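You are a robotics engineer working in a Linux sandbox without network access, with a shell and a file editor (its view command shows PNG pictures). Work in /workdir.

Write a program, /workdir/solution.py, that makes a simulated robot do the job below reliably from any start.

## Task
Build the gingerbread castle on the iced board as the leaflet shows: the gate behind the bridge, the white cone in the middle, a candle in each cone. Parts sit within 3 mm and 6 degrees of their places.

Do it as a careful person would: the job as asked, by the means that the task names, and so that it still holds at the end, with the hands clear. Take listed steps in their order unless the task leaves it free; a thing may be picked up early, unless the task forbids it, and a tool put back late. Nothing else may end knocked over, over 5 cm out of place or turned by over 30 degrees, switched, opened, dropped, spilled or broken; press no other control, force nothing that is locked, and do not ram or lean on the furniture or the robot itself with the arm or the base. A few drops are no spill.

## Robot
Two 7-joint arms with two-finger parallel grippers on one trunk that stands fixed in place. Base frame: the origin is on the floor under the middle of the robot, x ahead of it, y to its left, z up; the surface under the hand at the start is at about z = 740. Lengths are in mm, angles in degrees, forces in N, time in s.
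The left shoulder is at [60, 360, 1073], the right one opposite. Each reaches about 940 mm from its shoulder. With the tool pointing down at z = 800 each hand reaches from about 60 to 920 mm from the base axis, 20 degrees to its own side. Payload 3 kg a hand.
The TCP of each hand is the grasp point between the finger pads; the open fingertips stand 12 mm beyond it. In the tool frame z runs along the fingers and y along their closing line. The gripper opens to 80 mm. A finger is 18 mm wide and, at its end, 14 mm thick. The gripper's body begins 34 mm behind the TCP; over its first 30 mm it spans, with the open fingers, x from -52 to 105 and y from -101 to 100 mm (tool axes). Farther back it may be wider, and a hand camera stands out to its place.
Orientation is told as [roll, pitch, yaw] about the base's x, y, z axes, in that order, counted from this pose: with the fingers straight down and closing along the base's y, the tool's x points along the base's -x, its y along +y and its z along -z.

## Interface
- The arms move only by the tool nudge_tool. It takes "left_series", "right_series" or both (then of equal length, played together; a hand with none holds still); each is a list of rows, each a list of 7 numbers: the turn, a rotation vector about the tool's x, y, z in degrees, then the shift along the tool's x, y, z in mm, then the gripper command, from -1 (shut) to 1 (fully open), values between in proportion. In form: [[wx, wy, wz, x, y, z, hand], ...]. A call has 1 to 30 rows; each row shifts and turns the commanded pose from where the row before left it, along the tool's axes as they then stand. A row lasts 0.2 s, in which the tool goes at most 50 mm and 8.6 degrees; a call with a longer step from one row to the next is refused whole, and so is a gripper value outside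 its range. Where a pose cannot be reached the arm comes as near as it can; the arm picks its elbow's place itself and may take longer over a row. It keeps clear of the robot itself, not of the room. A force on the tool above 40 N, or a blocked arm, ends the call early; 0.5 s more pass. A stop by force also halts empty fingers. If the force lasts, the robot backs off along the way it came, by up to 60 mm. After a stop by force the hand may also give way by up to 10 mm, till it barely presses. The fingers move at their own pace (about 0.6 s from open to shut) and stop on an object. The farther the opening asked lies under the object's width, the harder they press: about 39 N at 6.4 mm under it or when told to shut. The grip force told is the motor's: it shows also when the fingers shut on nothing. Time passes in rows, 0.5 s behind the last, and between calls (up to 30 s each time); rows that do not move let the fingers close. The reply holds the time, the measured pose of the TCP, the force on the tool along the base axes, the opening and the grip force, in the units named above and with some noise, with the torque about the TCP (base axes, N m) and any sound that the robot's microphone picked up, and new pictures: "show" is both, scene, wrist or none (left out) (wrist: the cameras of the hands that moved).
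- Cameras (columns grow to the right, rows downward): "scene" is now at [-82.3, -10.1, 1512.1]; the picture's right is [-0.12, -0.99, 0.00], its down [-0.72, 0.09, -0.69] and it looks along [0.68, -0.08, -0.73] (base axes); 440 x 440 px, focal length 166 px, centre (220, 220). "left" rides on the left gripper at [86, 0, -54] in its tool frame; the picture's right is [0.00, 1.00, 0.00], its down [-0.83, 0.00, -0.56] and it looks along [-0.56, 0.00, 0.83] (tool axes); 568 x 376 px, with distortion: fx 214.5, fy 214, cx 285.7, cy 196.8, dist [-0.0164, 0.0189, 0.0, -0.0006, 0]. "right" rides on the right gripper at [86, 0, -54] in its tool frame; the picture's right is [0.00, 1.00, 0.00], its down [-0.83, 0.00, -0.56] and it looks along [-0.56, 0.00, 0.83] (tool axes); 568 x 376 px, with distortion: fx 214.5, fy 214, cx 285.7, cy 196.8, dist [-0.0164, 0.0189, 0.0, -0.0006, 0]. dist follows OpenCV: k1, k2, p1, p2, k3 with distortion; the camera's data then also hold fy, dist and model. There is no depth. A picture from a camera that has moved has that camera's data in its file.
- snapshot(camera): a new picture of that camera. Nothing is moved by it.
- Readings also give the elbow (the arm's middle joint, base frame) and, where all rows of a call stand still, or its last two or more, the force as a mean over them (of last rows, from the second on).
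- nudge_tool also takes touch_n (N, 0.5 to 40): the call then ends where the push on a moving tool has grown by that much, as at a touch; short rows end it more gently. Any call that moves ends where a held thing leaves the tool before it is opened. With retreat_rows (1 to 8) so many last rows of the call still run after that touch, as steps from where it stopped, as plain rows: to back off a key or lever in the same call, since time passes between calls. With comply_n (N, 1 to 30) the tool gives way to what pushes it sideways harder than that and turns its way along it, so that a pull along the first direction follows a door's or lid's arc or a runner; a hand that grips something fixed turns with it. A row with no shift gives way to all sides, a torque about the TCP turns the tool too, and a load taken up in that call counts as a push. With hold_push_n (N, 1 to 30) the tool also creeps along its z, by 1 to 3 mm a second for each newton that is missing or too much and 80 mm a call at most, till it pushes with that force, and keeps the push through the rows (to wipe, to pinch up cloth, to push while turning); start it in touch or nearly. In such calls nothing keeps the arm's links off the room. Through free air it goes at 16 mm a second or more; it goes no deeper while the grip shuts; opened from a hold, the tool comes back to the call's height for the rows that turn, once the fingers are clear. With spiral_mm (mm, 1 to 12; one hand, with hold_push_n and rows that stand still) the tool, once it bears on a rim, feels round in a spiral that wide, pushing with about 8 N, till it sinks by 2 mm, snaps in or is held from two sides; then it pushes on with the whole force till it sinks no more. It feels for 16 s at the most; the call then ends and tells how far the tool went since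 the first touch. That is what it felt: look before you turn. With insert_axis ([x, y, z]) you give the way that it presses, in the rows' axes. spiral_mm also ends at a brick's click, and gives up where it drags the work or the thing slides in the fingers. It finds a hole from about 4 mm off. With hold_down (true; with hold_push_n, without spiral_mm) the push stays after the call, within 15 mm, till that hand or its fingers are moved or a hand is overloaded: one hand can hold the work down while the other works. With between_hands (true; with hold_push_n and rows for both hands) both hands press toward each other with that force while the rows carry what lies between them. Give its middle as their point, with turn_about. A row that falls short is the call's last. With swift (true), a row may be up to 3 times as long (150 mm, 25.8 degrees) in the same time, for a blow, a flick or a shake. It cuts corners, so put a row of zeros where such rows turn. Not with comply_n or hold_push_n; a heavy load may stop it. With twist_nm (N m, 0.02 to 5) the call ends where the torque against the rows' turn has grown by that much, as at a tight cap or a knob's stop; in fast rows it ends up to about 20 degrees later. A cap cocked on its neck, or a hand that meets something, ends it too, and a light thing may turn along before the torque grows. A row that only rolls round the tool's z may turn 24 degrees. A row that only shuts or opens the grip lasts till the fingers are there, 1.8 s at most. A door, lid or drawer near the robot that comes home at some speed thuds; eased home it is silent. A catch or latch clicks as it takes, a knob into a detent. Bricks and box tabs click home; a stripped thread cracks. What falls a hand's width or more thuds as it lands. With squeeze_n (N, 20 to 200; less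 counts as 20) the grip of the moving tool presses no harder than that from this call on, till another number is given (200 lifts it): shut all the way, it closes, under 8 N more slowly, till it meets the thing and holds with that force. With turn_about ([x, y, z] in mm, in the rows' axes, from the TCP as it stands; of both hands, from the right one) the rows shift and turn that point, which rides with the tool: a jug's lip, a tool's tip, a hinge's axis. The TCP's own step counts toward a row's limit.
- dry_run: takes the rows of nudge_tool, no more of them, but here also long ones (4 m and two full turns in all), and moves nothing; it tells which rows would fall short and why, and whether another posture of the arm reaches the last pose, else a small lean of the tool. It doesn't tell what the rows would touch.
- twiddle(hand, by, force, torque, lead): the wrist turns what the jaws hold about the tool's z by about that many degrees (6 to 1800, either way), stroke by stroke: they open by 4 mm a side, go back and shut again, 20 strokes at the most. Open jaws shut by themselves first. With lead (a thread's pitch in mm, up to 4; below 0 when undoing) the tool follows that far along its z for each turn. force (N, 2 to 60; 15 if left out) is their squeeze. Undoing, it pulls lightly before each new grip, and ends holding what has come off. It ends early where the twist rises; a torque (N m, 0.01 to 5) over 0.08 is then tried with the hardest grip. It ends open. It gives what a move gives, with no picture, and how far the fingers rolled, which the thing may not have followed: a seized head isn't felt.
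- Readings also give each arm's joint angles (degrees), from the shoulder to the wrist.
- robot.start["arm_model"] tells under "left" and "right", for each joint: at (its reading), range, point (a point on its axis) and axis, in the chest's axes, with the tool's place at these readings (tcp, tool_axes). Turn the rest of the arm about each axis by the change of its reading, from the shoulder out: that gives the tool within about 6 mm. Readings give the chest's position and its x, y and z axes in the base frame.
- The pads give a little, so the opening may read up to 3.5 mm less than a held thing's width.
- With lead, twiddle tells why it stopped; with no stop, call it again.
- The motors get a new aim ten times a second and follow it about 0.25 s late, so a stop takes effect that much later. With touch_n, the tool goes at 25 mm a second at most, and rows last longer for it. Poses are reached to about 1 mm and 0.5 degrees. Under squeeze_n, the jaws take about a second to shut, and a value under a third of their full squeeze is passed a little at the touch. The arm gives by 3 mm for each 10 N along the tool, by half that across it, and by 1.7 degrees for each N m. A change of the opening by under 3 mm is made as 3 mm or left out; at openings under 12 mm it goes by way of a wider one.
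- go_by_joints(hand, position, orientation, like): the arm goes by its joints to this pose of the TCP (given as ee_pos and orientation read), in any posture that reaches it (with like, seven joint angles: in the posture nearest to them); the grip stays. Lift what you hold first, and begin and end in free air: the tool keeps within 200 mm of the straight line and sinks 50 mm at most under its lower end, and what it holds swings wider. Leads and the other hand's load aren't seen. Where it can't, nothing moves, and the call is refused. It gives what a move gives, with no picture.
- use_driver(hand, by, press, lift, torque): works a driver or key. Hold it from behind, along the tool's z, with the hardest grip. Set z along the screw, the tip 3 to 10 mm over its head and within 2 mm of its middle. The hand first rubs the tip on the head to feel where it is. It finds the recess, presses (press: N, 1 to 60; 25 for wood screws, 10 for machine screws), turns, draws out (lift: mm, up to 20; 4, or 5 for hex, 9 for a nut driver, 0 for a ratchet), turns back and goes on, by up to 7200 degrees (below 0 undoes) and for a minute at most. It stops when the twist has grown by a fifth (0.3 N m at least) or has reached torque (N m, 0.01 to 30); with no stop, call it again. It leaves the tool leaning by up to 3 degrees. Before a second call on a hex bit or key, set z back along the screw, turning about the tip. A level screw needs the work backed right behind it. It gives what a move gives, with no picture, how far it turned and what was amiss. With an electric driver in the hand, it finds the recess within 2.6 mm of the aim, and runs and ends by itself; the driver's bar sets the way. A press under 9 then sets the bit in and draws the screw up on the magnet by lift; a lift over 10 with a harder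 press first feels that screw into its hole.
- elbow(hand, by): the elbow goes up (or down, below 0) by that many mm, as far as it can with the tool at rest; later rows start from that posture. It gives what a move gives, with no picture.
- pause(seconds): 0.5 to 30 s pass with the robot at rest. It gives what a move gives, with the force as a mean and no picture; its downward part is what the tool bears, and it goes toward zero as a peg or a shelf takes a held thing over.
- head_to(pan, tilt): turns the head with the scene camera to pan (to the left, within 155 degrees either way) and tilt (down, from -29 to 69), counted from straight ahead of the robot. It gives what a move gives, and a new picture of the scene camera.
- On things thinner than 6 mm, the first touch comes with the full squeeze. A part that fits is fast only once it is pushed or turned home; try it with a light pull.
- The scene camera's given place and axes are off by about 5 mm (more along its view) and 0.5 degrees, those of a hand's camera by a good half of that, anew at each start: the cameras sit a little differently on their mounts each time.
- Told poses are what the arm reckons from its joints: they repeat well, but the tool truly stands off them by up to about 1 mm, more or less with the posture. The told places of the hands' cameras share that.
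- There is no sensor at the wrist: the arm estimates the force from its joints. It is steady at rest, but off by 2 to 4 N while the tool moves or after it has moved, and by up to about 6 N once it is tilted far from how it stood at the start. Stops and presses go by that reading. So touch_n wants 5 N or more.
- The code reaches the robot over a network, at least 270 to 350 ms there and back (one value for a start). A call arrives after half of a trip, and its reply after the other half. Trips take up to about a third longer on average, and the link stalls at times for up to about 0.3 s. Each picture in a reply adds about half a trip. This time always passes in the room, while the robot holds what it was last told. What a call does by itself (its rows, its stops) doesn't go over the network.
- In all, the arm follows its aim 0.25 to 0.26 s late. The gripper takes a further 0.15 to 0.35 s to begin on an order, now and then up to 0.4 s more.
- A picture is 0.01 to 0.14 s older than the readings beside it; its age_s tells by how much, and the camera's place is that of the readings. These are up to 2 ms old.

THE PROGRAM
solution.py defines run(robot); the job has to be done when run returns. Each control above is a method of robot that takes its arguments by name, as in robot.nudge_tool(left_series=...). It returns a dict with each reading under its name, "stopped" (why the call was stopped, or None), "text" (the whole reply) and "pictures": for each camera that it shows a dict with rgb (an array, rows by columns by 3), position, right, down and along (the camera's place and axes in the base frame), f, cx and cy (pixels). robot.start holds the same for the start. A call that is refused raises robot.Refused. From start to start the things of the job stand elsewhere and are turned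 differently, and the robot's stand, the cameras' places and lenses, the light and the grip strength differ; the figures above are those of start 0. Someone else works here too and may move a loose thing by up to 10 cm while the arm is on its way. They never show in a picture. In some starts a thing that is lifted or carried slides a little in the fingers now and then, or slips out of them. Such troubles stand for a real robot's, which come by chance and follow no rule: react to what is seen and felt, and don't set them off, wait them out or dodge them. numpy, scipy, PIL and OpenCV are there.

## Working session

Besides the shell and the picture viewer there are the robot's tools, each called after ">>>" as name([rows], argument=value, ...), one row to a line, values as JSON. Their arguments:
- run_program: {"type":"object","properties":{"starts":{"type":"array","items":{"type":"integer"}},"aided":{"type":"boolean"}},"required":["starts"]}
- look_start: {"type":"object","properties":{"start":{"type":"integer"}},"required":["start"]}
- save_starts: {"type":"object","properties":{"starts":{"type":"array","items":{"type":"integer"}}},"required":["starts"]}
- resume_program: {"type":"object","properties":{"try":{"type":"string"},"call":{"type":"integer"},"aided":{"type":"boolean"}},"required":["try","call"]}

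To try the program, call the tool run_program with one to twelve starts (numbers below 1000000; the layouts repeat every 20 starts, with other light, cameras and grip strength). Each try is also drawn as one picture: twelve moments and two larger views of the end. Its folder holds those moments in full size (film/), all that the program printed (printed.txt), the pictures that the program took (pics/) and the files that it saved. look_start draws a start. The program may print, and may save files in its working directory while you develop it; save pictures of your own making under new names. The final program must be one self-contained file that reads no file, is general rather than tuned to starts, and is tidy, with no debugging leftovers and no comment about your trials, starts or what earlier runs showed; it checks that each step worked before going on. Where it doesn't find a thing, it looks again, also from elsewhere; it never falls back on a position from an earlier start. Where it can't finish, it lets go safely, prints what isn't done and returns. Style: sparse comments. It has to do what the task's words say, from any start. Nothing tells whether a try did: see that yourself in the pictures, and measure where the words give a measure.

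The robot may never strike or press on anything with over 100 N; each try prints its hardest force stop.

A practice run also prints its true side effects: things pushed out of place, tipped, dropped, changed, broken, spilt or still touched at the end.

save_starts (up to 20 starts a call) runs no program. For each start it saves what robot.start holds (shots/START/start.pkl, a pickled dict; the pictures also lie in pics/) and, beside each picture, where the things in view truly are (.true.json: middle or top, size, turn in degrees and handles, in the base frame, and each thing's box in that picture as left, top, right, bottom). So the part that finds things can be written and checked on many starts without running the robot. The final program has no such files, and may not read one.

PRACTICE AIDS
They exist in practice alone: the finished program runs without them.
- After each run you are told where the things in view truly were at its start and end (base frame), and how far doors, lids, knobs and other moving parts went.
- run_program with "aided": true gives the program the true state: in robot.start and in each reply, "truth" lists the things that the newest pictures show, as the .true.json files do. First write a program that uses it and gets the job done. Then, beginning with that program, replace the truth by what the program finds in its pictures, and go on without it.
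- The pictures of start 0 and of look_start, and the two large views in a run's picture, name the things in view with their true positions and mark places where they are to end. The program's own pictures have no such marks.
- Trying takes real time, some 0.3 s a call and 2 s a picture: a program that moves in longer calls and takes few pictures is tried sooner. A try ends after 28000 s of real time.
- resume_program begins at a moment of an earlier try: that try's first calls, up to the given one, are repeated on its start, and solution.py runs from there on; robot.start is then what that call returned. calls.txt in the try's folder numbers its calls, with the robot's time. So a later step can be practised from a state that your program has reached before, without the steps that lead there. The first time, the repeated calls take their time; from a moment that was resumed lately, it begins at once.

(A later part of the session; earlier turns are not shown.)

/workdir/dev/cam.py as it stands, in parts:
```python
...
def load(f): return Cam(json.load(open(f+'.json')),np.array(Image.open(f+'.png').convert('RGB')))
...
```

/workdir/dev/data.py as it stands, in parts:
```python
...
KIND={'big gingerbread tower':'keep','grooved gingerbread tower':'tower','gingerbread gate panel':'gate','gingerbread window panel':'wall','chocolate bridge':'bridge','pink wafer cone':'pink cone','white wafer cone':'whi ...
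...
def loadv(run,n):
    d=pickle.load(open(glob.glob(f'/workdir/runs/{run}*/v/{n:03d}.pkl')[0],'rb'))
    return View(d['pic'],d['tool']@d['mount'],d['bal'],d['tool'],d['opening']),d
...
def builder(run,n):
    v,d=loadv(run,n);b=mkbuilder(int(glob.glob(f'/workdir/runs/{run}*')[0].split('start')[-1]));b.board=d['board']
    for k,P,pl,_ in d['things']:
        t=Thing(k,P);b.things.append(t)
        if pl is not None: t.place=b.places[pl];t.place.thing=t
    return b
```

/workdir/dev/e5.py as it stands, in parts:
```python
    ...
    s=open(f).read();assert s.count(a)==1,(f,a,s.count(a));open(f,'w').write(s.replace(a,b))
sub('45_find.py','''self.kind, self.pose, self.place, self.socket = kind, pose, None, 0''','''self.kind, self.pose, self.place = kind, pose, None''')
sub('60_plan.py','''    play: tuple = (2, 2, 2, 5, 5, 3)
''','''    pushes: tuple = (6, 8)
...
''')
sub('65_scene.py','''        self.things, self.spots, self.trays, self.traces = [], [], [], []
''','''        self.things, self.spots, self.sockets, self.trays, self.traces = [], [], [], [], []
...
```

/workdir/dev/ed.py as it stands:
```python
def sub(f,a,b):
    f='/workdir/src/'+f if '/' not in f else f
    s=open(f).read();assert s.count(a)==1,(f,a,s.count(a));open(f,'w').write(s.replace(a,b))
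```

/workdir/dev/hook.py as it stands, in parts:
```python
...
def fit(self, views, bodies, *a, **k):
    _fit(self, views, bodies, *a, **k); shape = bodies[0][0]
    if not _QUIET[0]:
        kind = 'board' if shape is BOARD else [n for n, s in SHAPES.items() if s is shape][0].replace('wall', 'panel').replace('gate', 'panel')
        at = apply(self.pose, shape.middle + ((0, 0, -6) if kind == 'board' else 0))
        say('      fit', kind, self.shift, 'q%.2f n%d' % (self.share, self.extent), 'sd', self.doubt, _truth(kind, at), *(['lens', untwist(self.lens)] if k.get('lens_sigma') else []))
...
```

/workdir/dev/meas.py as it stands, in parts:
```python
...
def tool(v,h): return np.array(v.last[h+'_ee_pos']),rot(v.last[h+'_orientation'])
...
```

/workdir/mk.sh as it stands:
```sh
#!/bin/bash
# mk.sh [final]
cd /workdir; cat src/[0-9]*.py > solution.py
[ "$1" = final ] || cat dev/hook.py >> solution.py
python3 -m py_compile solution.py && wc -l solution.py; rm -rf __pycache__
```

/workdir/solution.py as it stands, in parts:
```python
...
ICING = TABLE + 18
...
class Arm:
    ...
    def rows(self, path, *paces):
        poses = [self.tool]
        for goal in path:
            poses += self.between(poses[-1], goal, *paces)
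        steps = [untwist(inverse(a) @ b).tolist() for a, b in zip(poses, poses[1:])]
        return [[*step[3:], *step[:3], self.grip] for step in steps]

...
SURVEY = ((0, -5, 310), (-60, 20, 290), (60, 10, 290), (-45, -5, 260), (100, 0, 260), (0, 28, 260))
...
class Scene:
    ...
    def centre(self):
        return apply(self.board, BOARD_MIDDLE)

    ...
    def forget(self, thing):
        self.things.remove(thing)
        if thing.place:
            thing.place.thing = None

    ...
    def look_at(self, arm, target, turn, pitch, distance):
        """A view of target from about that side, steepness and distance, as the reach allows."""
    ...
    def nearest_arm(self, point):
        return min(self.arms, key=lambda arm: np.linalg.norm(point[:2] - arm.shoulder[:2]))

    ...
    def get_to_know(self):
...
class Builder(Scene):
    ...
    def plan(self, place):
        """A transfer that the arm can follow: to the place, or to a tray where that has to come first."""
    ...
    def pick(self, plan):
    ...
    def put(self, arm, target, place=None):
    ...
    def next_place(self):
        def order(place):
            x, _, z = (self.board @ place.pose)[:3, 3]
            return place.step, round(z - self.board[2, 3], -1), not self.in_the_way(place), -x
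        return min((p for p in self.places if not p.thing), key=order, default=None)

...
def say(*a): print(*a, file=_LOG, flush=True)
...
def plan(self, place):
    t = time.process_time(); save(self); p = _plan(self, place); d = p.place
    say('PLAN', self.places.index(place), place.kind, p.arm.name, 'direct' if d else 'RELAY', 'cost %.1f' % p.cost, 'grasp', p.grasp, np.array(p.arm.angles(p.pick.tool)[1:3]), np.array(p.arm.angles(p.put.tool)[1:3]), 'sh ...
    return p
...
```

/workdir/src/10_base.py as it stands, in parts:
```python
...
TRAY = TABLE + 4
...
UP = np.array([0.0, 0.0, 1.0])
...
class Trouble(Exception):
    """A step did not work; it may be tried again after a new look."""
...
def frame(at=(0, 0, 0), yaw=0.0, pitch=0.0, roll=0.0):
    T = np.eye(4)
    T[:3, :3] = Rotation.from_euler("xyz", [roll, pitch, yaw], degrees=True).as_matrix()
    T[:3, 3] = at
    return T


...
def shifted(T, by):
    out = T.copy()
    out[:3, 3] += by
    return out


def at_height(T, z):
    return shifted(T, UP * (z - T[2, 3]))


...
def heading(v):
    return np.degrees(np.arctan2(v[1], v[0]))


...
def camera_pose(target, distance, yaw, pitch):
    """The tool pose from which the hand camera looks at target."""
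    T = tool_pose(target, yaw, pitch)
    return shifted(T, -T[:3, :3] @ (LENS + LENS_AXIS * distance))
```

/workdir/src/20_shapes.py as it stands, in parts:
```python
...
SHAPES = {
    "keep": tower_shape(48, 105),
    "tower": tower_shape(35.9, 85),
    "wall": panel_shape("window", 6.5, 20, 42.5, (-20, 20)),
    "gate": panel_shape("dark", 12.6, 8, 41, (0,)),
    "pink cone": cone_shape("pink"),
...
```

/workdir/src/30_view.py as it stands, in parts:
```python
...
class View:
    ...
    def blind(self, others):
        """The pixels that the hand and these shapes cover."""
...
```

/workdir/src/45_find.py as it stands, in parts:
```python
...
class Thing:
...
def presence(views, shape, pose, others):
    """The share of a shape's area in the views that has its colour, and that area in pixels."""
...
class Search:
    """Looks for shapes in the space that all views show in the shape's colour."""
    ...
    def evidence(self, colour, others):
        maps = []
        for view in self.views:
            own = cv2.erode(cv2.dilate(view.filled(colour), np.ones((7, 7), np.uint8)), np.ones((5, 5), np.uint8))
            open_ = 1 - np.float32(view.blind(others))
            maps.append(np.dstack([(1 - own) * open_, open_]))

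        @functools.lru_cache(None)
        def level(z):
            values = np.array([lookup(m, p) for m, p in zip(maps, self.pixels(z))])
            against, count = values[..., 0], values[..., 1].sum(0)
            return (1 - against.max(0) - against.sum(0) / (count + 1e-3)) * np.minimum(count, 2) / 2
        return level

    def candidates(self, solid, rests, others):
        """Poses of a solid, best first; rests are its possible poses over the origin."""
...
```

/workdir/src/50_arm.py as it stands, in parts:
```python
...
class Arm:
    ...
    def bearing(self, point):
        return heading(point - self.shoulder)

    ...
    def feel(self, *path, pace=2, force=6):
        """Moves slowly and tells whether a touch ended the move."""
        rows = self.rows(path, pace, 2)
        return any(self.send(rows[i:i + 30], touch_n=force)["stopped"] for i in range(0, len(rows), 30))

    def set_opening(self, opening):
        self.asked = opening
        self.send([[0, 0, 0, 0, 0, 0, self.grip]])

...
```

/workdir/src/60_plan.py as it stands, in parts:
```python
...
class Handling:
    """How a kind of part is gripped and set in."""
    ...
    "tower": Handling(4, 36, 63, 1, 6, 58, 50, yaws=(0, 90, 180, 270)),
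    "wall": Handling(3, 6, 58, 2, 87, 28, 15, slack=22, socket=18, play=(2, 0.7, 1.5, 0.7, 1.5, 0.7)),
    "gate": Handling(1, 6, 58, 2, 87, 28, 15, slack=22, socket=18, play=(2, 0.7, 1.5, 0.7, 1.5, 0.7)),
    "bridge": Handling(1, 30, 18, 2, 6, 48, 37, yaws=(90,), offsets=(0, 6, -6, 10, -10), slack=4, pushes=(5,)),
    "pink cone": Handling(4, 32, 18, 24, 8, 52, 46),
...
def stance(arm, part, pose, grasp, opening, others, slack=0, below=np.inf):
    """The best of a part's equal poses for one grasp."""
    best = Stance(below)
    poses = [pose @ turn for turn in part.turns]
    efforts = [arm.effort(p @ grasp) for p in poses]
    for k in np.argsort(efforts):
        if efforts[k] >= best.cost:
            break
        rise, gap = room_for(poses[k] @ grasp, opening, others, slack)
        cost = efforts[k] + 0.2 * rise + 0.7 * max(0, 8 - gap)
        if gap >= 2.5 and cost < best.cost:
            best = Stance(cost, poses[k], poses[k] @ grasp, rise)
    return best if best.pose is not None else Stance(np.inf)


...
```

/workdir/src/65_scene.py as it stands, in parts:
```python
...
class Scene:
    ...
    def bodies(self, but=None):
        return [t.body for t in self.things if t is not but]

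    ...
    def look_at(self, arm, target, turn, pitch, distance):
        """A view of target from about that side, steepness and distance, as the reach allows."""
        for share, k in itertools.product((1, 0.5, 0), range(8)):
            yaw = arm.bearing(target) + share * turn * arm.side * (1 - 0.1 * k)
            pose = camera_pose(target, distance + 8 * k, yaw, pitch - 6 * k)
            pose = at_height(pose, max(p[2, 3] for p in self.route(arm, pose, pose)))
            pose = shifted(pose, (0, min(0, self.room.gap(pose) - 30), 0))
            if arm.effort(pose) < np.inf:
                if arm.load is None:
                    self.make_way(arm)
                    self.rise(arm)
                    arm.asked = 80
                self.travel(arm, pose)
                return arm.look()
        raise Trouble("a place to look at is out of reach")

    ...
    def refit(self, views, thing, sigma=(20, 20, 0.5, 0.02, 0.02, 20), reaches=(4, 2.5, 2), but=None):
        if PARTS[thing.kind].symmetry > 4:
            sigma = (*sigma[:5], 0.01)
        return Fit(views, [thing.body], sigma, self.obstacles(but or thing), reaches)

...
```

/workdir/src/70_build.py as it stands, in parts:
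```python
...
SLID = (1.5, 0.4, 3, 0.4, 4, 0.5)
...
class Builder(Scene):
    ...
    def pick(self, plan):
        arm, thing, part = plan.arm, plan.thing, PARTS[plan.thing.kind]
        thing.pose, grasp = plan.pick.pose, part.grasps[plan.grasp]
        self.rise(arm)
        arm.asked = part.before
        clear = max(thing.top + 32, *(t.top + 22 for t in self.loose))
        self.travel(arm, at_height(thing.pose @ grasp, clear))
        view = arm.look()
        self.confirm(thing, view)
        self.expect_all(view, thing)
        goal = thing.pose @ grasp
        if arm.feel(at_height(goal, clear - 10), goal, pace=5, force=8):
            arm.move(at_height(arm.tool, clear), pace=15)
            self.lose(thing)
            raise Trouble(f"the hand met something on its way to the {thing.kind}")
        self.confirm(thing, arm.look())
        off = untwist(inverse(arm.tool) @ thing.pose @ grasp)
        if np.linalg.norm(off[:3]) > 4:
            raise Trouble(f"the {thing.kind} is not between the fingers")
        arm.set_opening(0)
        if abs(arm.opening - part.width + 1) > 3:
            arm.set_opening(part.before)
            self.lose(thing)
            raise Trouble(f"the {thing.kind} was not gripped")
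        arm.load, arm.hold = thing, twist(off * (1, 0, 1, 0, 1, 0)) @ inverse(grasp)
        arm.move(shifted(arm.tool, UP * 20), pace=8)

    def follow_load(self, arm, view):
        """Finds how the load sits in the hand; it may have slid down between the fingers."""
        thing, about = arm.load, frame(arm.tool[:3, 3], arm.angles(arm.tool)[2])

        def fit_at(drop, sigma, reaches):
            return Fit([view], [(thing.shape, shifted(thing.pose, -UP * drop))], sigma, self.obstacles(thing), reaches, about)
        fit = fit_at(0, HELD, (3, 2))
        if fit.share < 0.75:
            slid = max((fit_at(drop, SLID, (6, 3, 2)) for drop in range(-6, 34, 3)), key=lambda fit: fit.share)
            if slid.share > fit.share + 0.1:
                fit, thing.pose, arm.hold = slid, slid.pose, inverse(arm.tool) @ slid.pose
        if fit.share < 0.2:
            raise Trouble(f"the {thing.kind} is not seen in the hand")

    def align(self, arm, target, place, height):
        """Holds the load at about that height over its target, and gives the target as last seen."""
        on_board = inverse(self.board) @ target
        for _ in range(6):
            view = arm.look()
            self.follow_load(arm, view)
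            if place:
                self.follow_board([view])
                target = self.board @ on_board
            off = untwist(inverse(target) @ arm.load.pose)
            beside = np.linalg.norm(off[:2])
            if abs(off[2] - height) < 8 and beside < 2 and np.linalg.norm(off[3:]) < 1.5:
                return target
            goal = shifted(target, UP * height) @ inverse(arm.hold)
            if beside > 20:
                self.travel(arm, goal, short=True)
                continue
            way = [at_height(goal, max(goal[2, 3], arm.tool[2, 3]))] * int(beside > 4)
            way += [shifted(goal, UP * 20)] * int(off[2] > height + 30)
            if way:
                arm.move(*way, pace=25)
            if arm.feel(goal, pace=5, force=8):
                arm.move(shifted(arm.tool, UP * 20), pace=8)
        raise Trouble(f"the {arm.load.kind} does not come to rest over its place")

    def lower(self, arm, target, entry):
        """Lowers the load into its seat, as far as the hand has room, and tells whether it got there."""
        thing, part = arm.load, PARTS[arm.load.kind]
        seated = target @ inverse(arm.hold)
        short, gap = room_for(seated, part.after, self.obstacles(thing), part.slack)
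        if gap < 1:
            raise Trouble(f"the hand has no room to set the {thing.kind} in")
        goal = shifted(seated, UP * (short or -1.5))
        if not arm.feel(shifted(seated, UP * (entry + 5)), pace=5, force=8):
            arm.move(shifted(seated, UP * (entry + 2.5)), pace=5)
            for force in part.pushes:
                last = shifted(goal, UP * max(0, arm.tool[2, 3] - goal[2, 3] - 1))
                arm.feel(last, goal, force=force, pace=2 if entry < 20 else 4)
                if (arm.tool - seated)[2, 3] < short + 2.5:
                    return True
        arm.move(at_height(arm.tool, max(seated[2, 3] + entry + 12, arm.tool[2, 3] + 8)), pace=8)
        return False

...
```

View /workdir/dev/a.png

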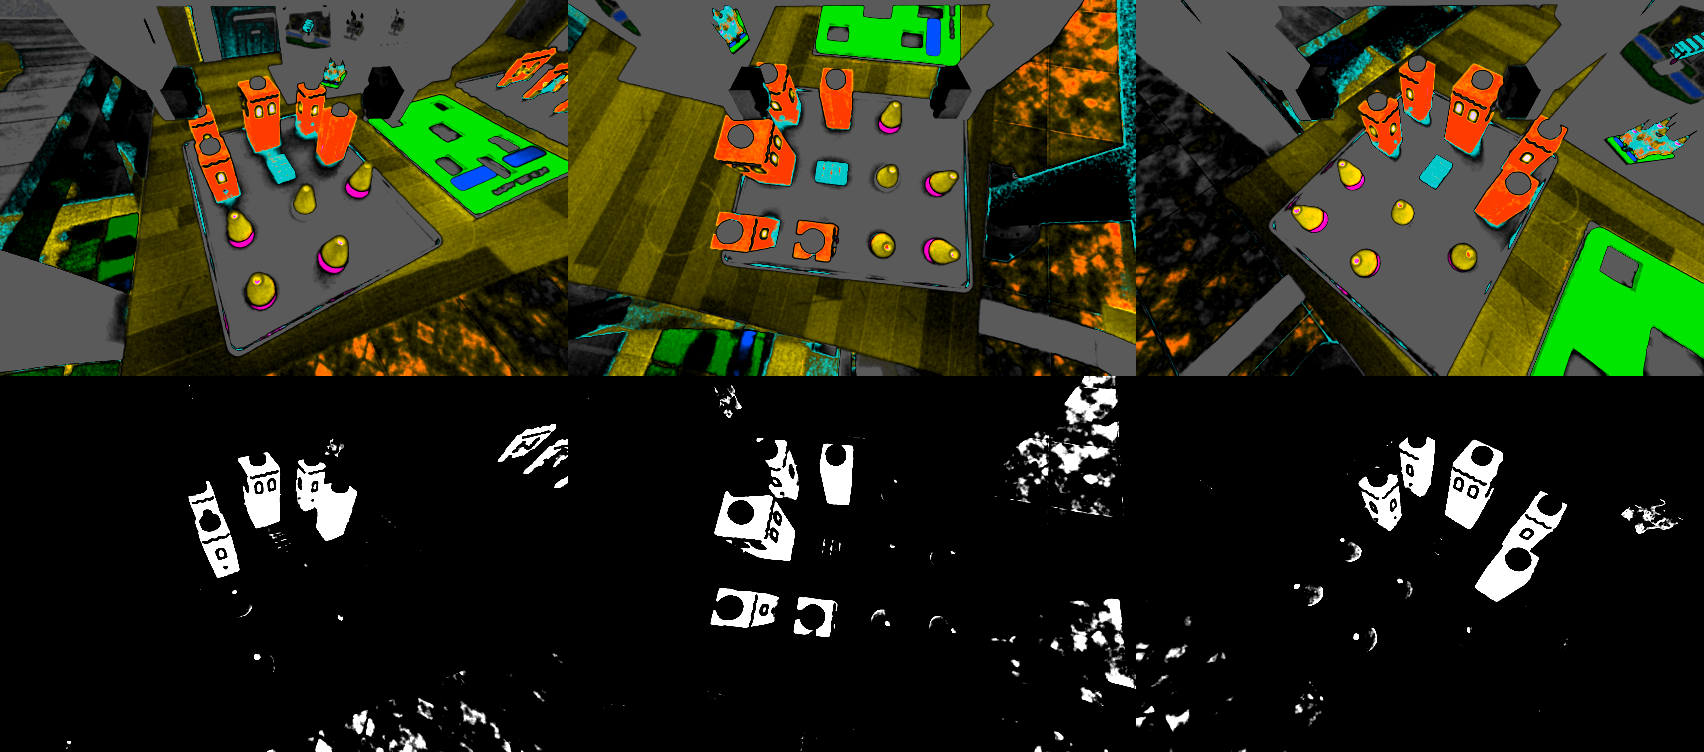

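```bash
cd /workdir
python3 - <<'EOF'
exec(open('/workdir/dev/ed.py').read())
# panels deeper, per-kind lifts
sub('60_plan.py','''"wall": Handling(3, 6, 58, 2, 87, 28, 15, slack=22,''','''"wall": Handling(3, 6, 46, 2, 87, 28, 15, slack=34,''')
sub('60_plan.py','''"gate": Handling(1, 6, 58, 2, 87, 28, 15, slack=22,''','''"gate": Handling(1, 6, 46, 2, 87, 28, 15, slack=34,''')
sub('60_plan.py','''pushes=(5,)),''','''pushes=(5, 5)),''')
sub('60_plan.py','''cost = efforts[k] + 0.2 * rise''','''cost = efforts[k] + 0.1 * rise''')
sub('50_arm.py','''    def set_opening(self''','''    def reach(self, *path):
        """Moves slowly and tells whether it got there. It tries twice, as the force reading can feign a touch."""
        return any(not self.feel(*way, pace=5, force=8) or np.linalg.norm((self.tool - way[-1])[:3, 3]) < 2.5
                   for way in (path, path[-1:]))

    def set_opening(self''')
sub('70_build.py','''if arm.feel(at_height(goal, clear - 10), goal, pace=5, force=8):''','''if not arm.reach(at_height(goal, clear - 10), goal):''')
sub('70_build.py','''            if arm.feel(goal, pace=5, force=8):''','''            if not arm.reach(goal):''')
sub('70_build.py','''        if not arm.feel(shifted(seated, UP * (entry + 5)), pace=5, force=8):''','''        if arm.reach(shifted(seated, UP * (entry + 5))):''')
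sub('70_build.py','''if slid.share > fit.share + 0.1:''','''if slid.share > max(0.6, fit.share + 0.15):''')
sub('70_build.py','''        if fit.share < 0.2:
            raise Trouble(f"the {thing.kind} is not seen in the hand")''','''        if fit.share < 0.2 and presence([view], *thing.body, [])[0] < 0.6:
            raise Trouble(f"the {thing.kind} is not seen in the hand")''')
sub('65_scene.py','''        for share, k in itertools.product((1, 0.5, 0), range(8)):
            yaw = arm.bearing(target) + share * turn * arm.side * (1 - 0.1 * k)
            pose = camera_pose(target, distance + 8 * k, yaw, pitch - 6 * k)''','''        for share, k in itertools.product((1, 0.5, 0), sorted(range(7, -10, -1), key=abs)):
            yaw = arm.bearing(target) + share * turn * arm.side * (1 - 0.1 * max(k, 0))
            pose = camera_pose(target, distance + 8 * k, yaw, pitch - 6 * k)''')
sub('45_find.py','''            open_ = 1 - np.float32(view.blind(others))''','''            if colour == "crust":
                pegs = cv2.morphologyEx(own, cv2.MORPH_CLOSE, np.ones((29, 29), np.uint8)) * view.maps["white"]
                own = np.maximum(own, cv2.dilate(pegs, np.ones((3, 3), np.uint8)))
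            open_ = 1 - np.float32(view.blind(others))''')
EOF
cat > dev/t.py <<'EOF'
exec(open('/workdir/dev/data.py').read())
import time
for run in sorted(glob.glob('/workdir/runs/01[03]*')):
    run=run.split('/')[-1];L=open(f'/workdir/runs/{run}/log.txt').read().split('\n')
    ns=[int(l.split()[1]) for l in L if l.startswith('  look') and ' left ' in l][3:6]
    b=builder(run,ns[0]);vs=[loadv(run,n)[0] for n in ns]
    T=[t for n in ns for t in loadv(run,n)[1]['truth'] or []]
    sp=Search(vs,b.centre+(0,315,0),220);out=[]
    for kind in ('keep','tower'):
      C=list(sp.candidates(SHAPES[kind].solids[0],[frame(UP*TRAY,y) for y in range(0,90,6)],b.bodies()))
      for c,y in {(tuple(t['centre'][:2]),t['yaw']) for t in T if KIND.get(t['name'])==kind}:
        P=min(C,key=lambda P:np.linalg.norm(P[:2,3]-c));f=b.refit(vs,Thing(kind,P))
        out.append('%s%.0f/%.0f:%.2f'%(kind[0],np.linalg.norm(P[:2,3]-c),abs((heading(P[:,0])-y+45)%90-45),f.share))
      if kind=='keep': b.things.append(Thing('keep',f.pose))
    print(run,*out)
EOF
python3 dev/t.py
```

```text
010_start20 k10/3:0.86 t1/3:0.68 t6/3:0.83 t2/3:0.82 t4/3:0.78
010_start23 k7/3:0.80 t1/3:0.72 t3/3:0.81 t2/3:0.72 t4/3:0.70
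010_start28 k7/0:0.82 t2/0:0.72 t3/0:0.77 t2/0:0.75 t1/0:0.83
010_start34 k4/2:0.76 t1/2:0.69 t3/2:0.79 t2/2:0.70 t3/2:0.72
010_start36 k7/0:0.87 t2/0:0.82 t5/0:0.75 t4/0:0.73 t3/0:0.68
010_start37 k11/2:0.85 t3/2:0.81 t7/10:0.76 t6/2:0.73 t1/2:0.78
010_start39 k13/2:0.72 t2/2:0.59 t4/2:0.67 t4/2:0.71 t2/2:0.69
013_start41 k9/7:0.82 t1/5:0.77 t2/7:0.83 t3/5:0.75 t1/7:0.79
013_start42 k8/3:0.82 t2/3:0.69 t2/3:0.74 t1/9:0.67 t2/3:0.80
013_start43 k4/3:0.81 t1/3:0.73 t2/3:0.79 t3/3:0.73 t2/3:0.69
013_start45 k6/7:0.88 t4/5:0.80 t8/7:0.68 t5/7:0.76 t2/7:0.82
013_start46 k8/3:0.81 t8/3:0.75 t1/3:0.81 t4/3:0.69 t2/3:0.64
013_start49 k9/3:0.81 t2/3:0.72 t4/3:0.77 t1/3:0.78 t1/3:0.82
013_start50 k12/3:0.83 t1/9:0.80 t1/9:0.71 t3/9:0.83 t4/3:0.74
013_start51 k6/2:0.83 t2/2:0.83 t2/2:0.82 t2/2:0.77 t3/2:0.69
013_start52 k7/3:0.73 t0/3:0.72 t2/3:0.57 t3/3:0.54 t0/9:0.66
013_start55 k10/3:0.82 t8/3:0.79 t3/3:0.75 t4/3:0.86 t3/3:0.70
013_start56 k9/0:0.86 t8/0:0.81 t5/0:0.76 t5/0:0.75 t5/0:0.68
013_start58 k8/6:0.84 t1/6:0.80 t3/6:0.80 t5/6:0.73 t2/6:0.81
```

```bash
cd /workdir && cat > dev/drop.py <<'EOF'


# ================================================================ drop experiment
_RNG = [None]; _DROP = [None]
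_send2 = Arm.send
def send2(self, rows, **o):
    if self.load and _DROP[0] is not None and any(abs(x) > 1e-6 for r in rows for x in r[:6]):
        k = _DROP[0]; _DROP[0] -= len(rows)
        if k < len(rows):
            _DROP[0] = None; g = min(1, (self.opening + 7) / 40 - 1); load, self.load = self.load, None
            _send2(self, [r if i < k else [*r[:6], g] for i, r in enumerate(rows[:k + 3])] + [[0] * 6 + [g]] * 2)
            say('DROP', load.kind, self.tool[:3, 3], 'call', self.robot.n); self.load = load
            return _send2(self, [[0] * 6 + [-1]])
    return _send2(self, rows, **o)
Arm.send = send2
def run(robot):
    b = Builder(robot); seed = int(abs(robot.start['right_ee_pos'][0] * 10 + robot.start['pictures']['scene']['rgb'].sum())); rng = np.random.default_rng(seed)
    b.get_to_know()
    first, last = PLANS[int(round(b.centre[0] / 2)) * 2] if int(round(b.centre[0] / 2)) * 2 in PLANS else list(PLANS.values())[seed % len(PLANS)]
    say('EXP', first, last); n = 0
    while (place := b.next_place()) and n <= last:
        try:
            job = b.plan(place); _DROP[0] = int(rng.integers(3, 30)) if n >= first else None
            b.pick(job); b.put(job.arm, job.put.pose, job.place)
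            if not job.place: continue
        except Trouble as t:
            at = job.arm.tool[:3, 3].copy(); job.arm.load = None; _DROP[0] = None
            if job.thing in b.things: b.forget(job.thing)
            place.thing = True
            try:
                for side in SURVEY[:3]: b.look_at(b.nearest_arm(at), np.r_[at[:2], ICING], *side)
            except Trouble: pass
        n += 1
    for at in (*b.trays, b.centre):
        for side in SURVEY[:3]: b.look_at(b.nearest_arm(at), np.r_[at[:2], ICING], *side)
    print('exp', first, last, 'calls', _N)
PLANS = {-1: (0, 8), -2: (5, 9), -3: (9, 14), -4: (10, 19), -5: (1, 8), -6: (15, 19)}
EOF
./mk.sh && cat dev/drop.py >> solution.py && python3 -m py_compile solution.py; rm -rf __pycache__
```

```text
1659 solution.py
```

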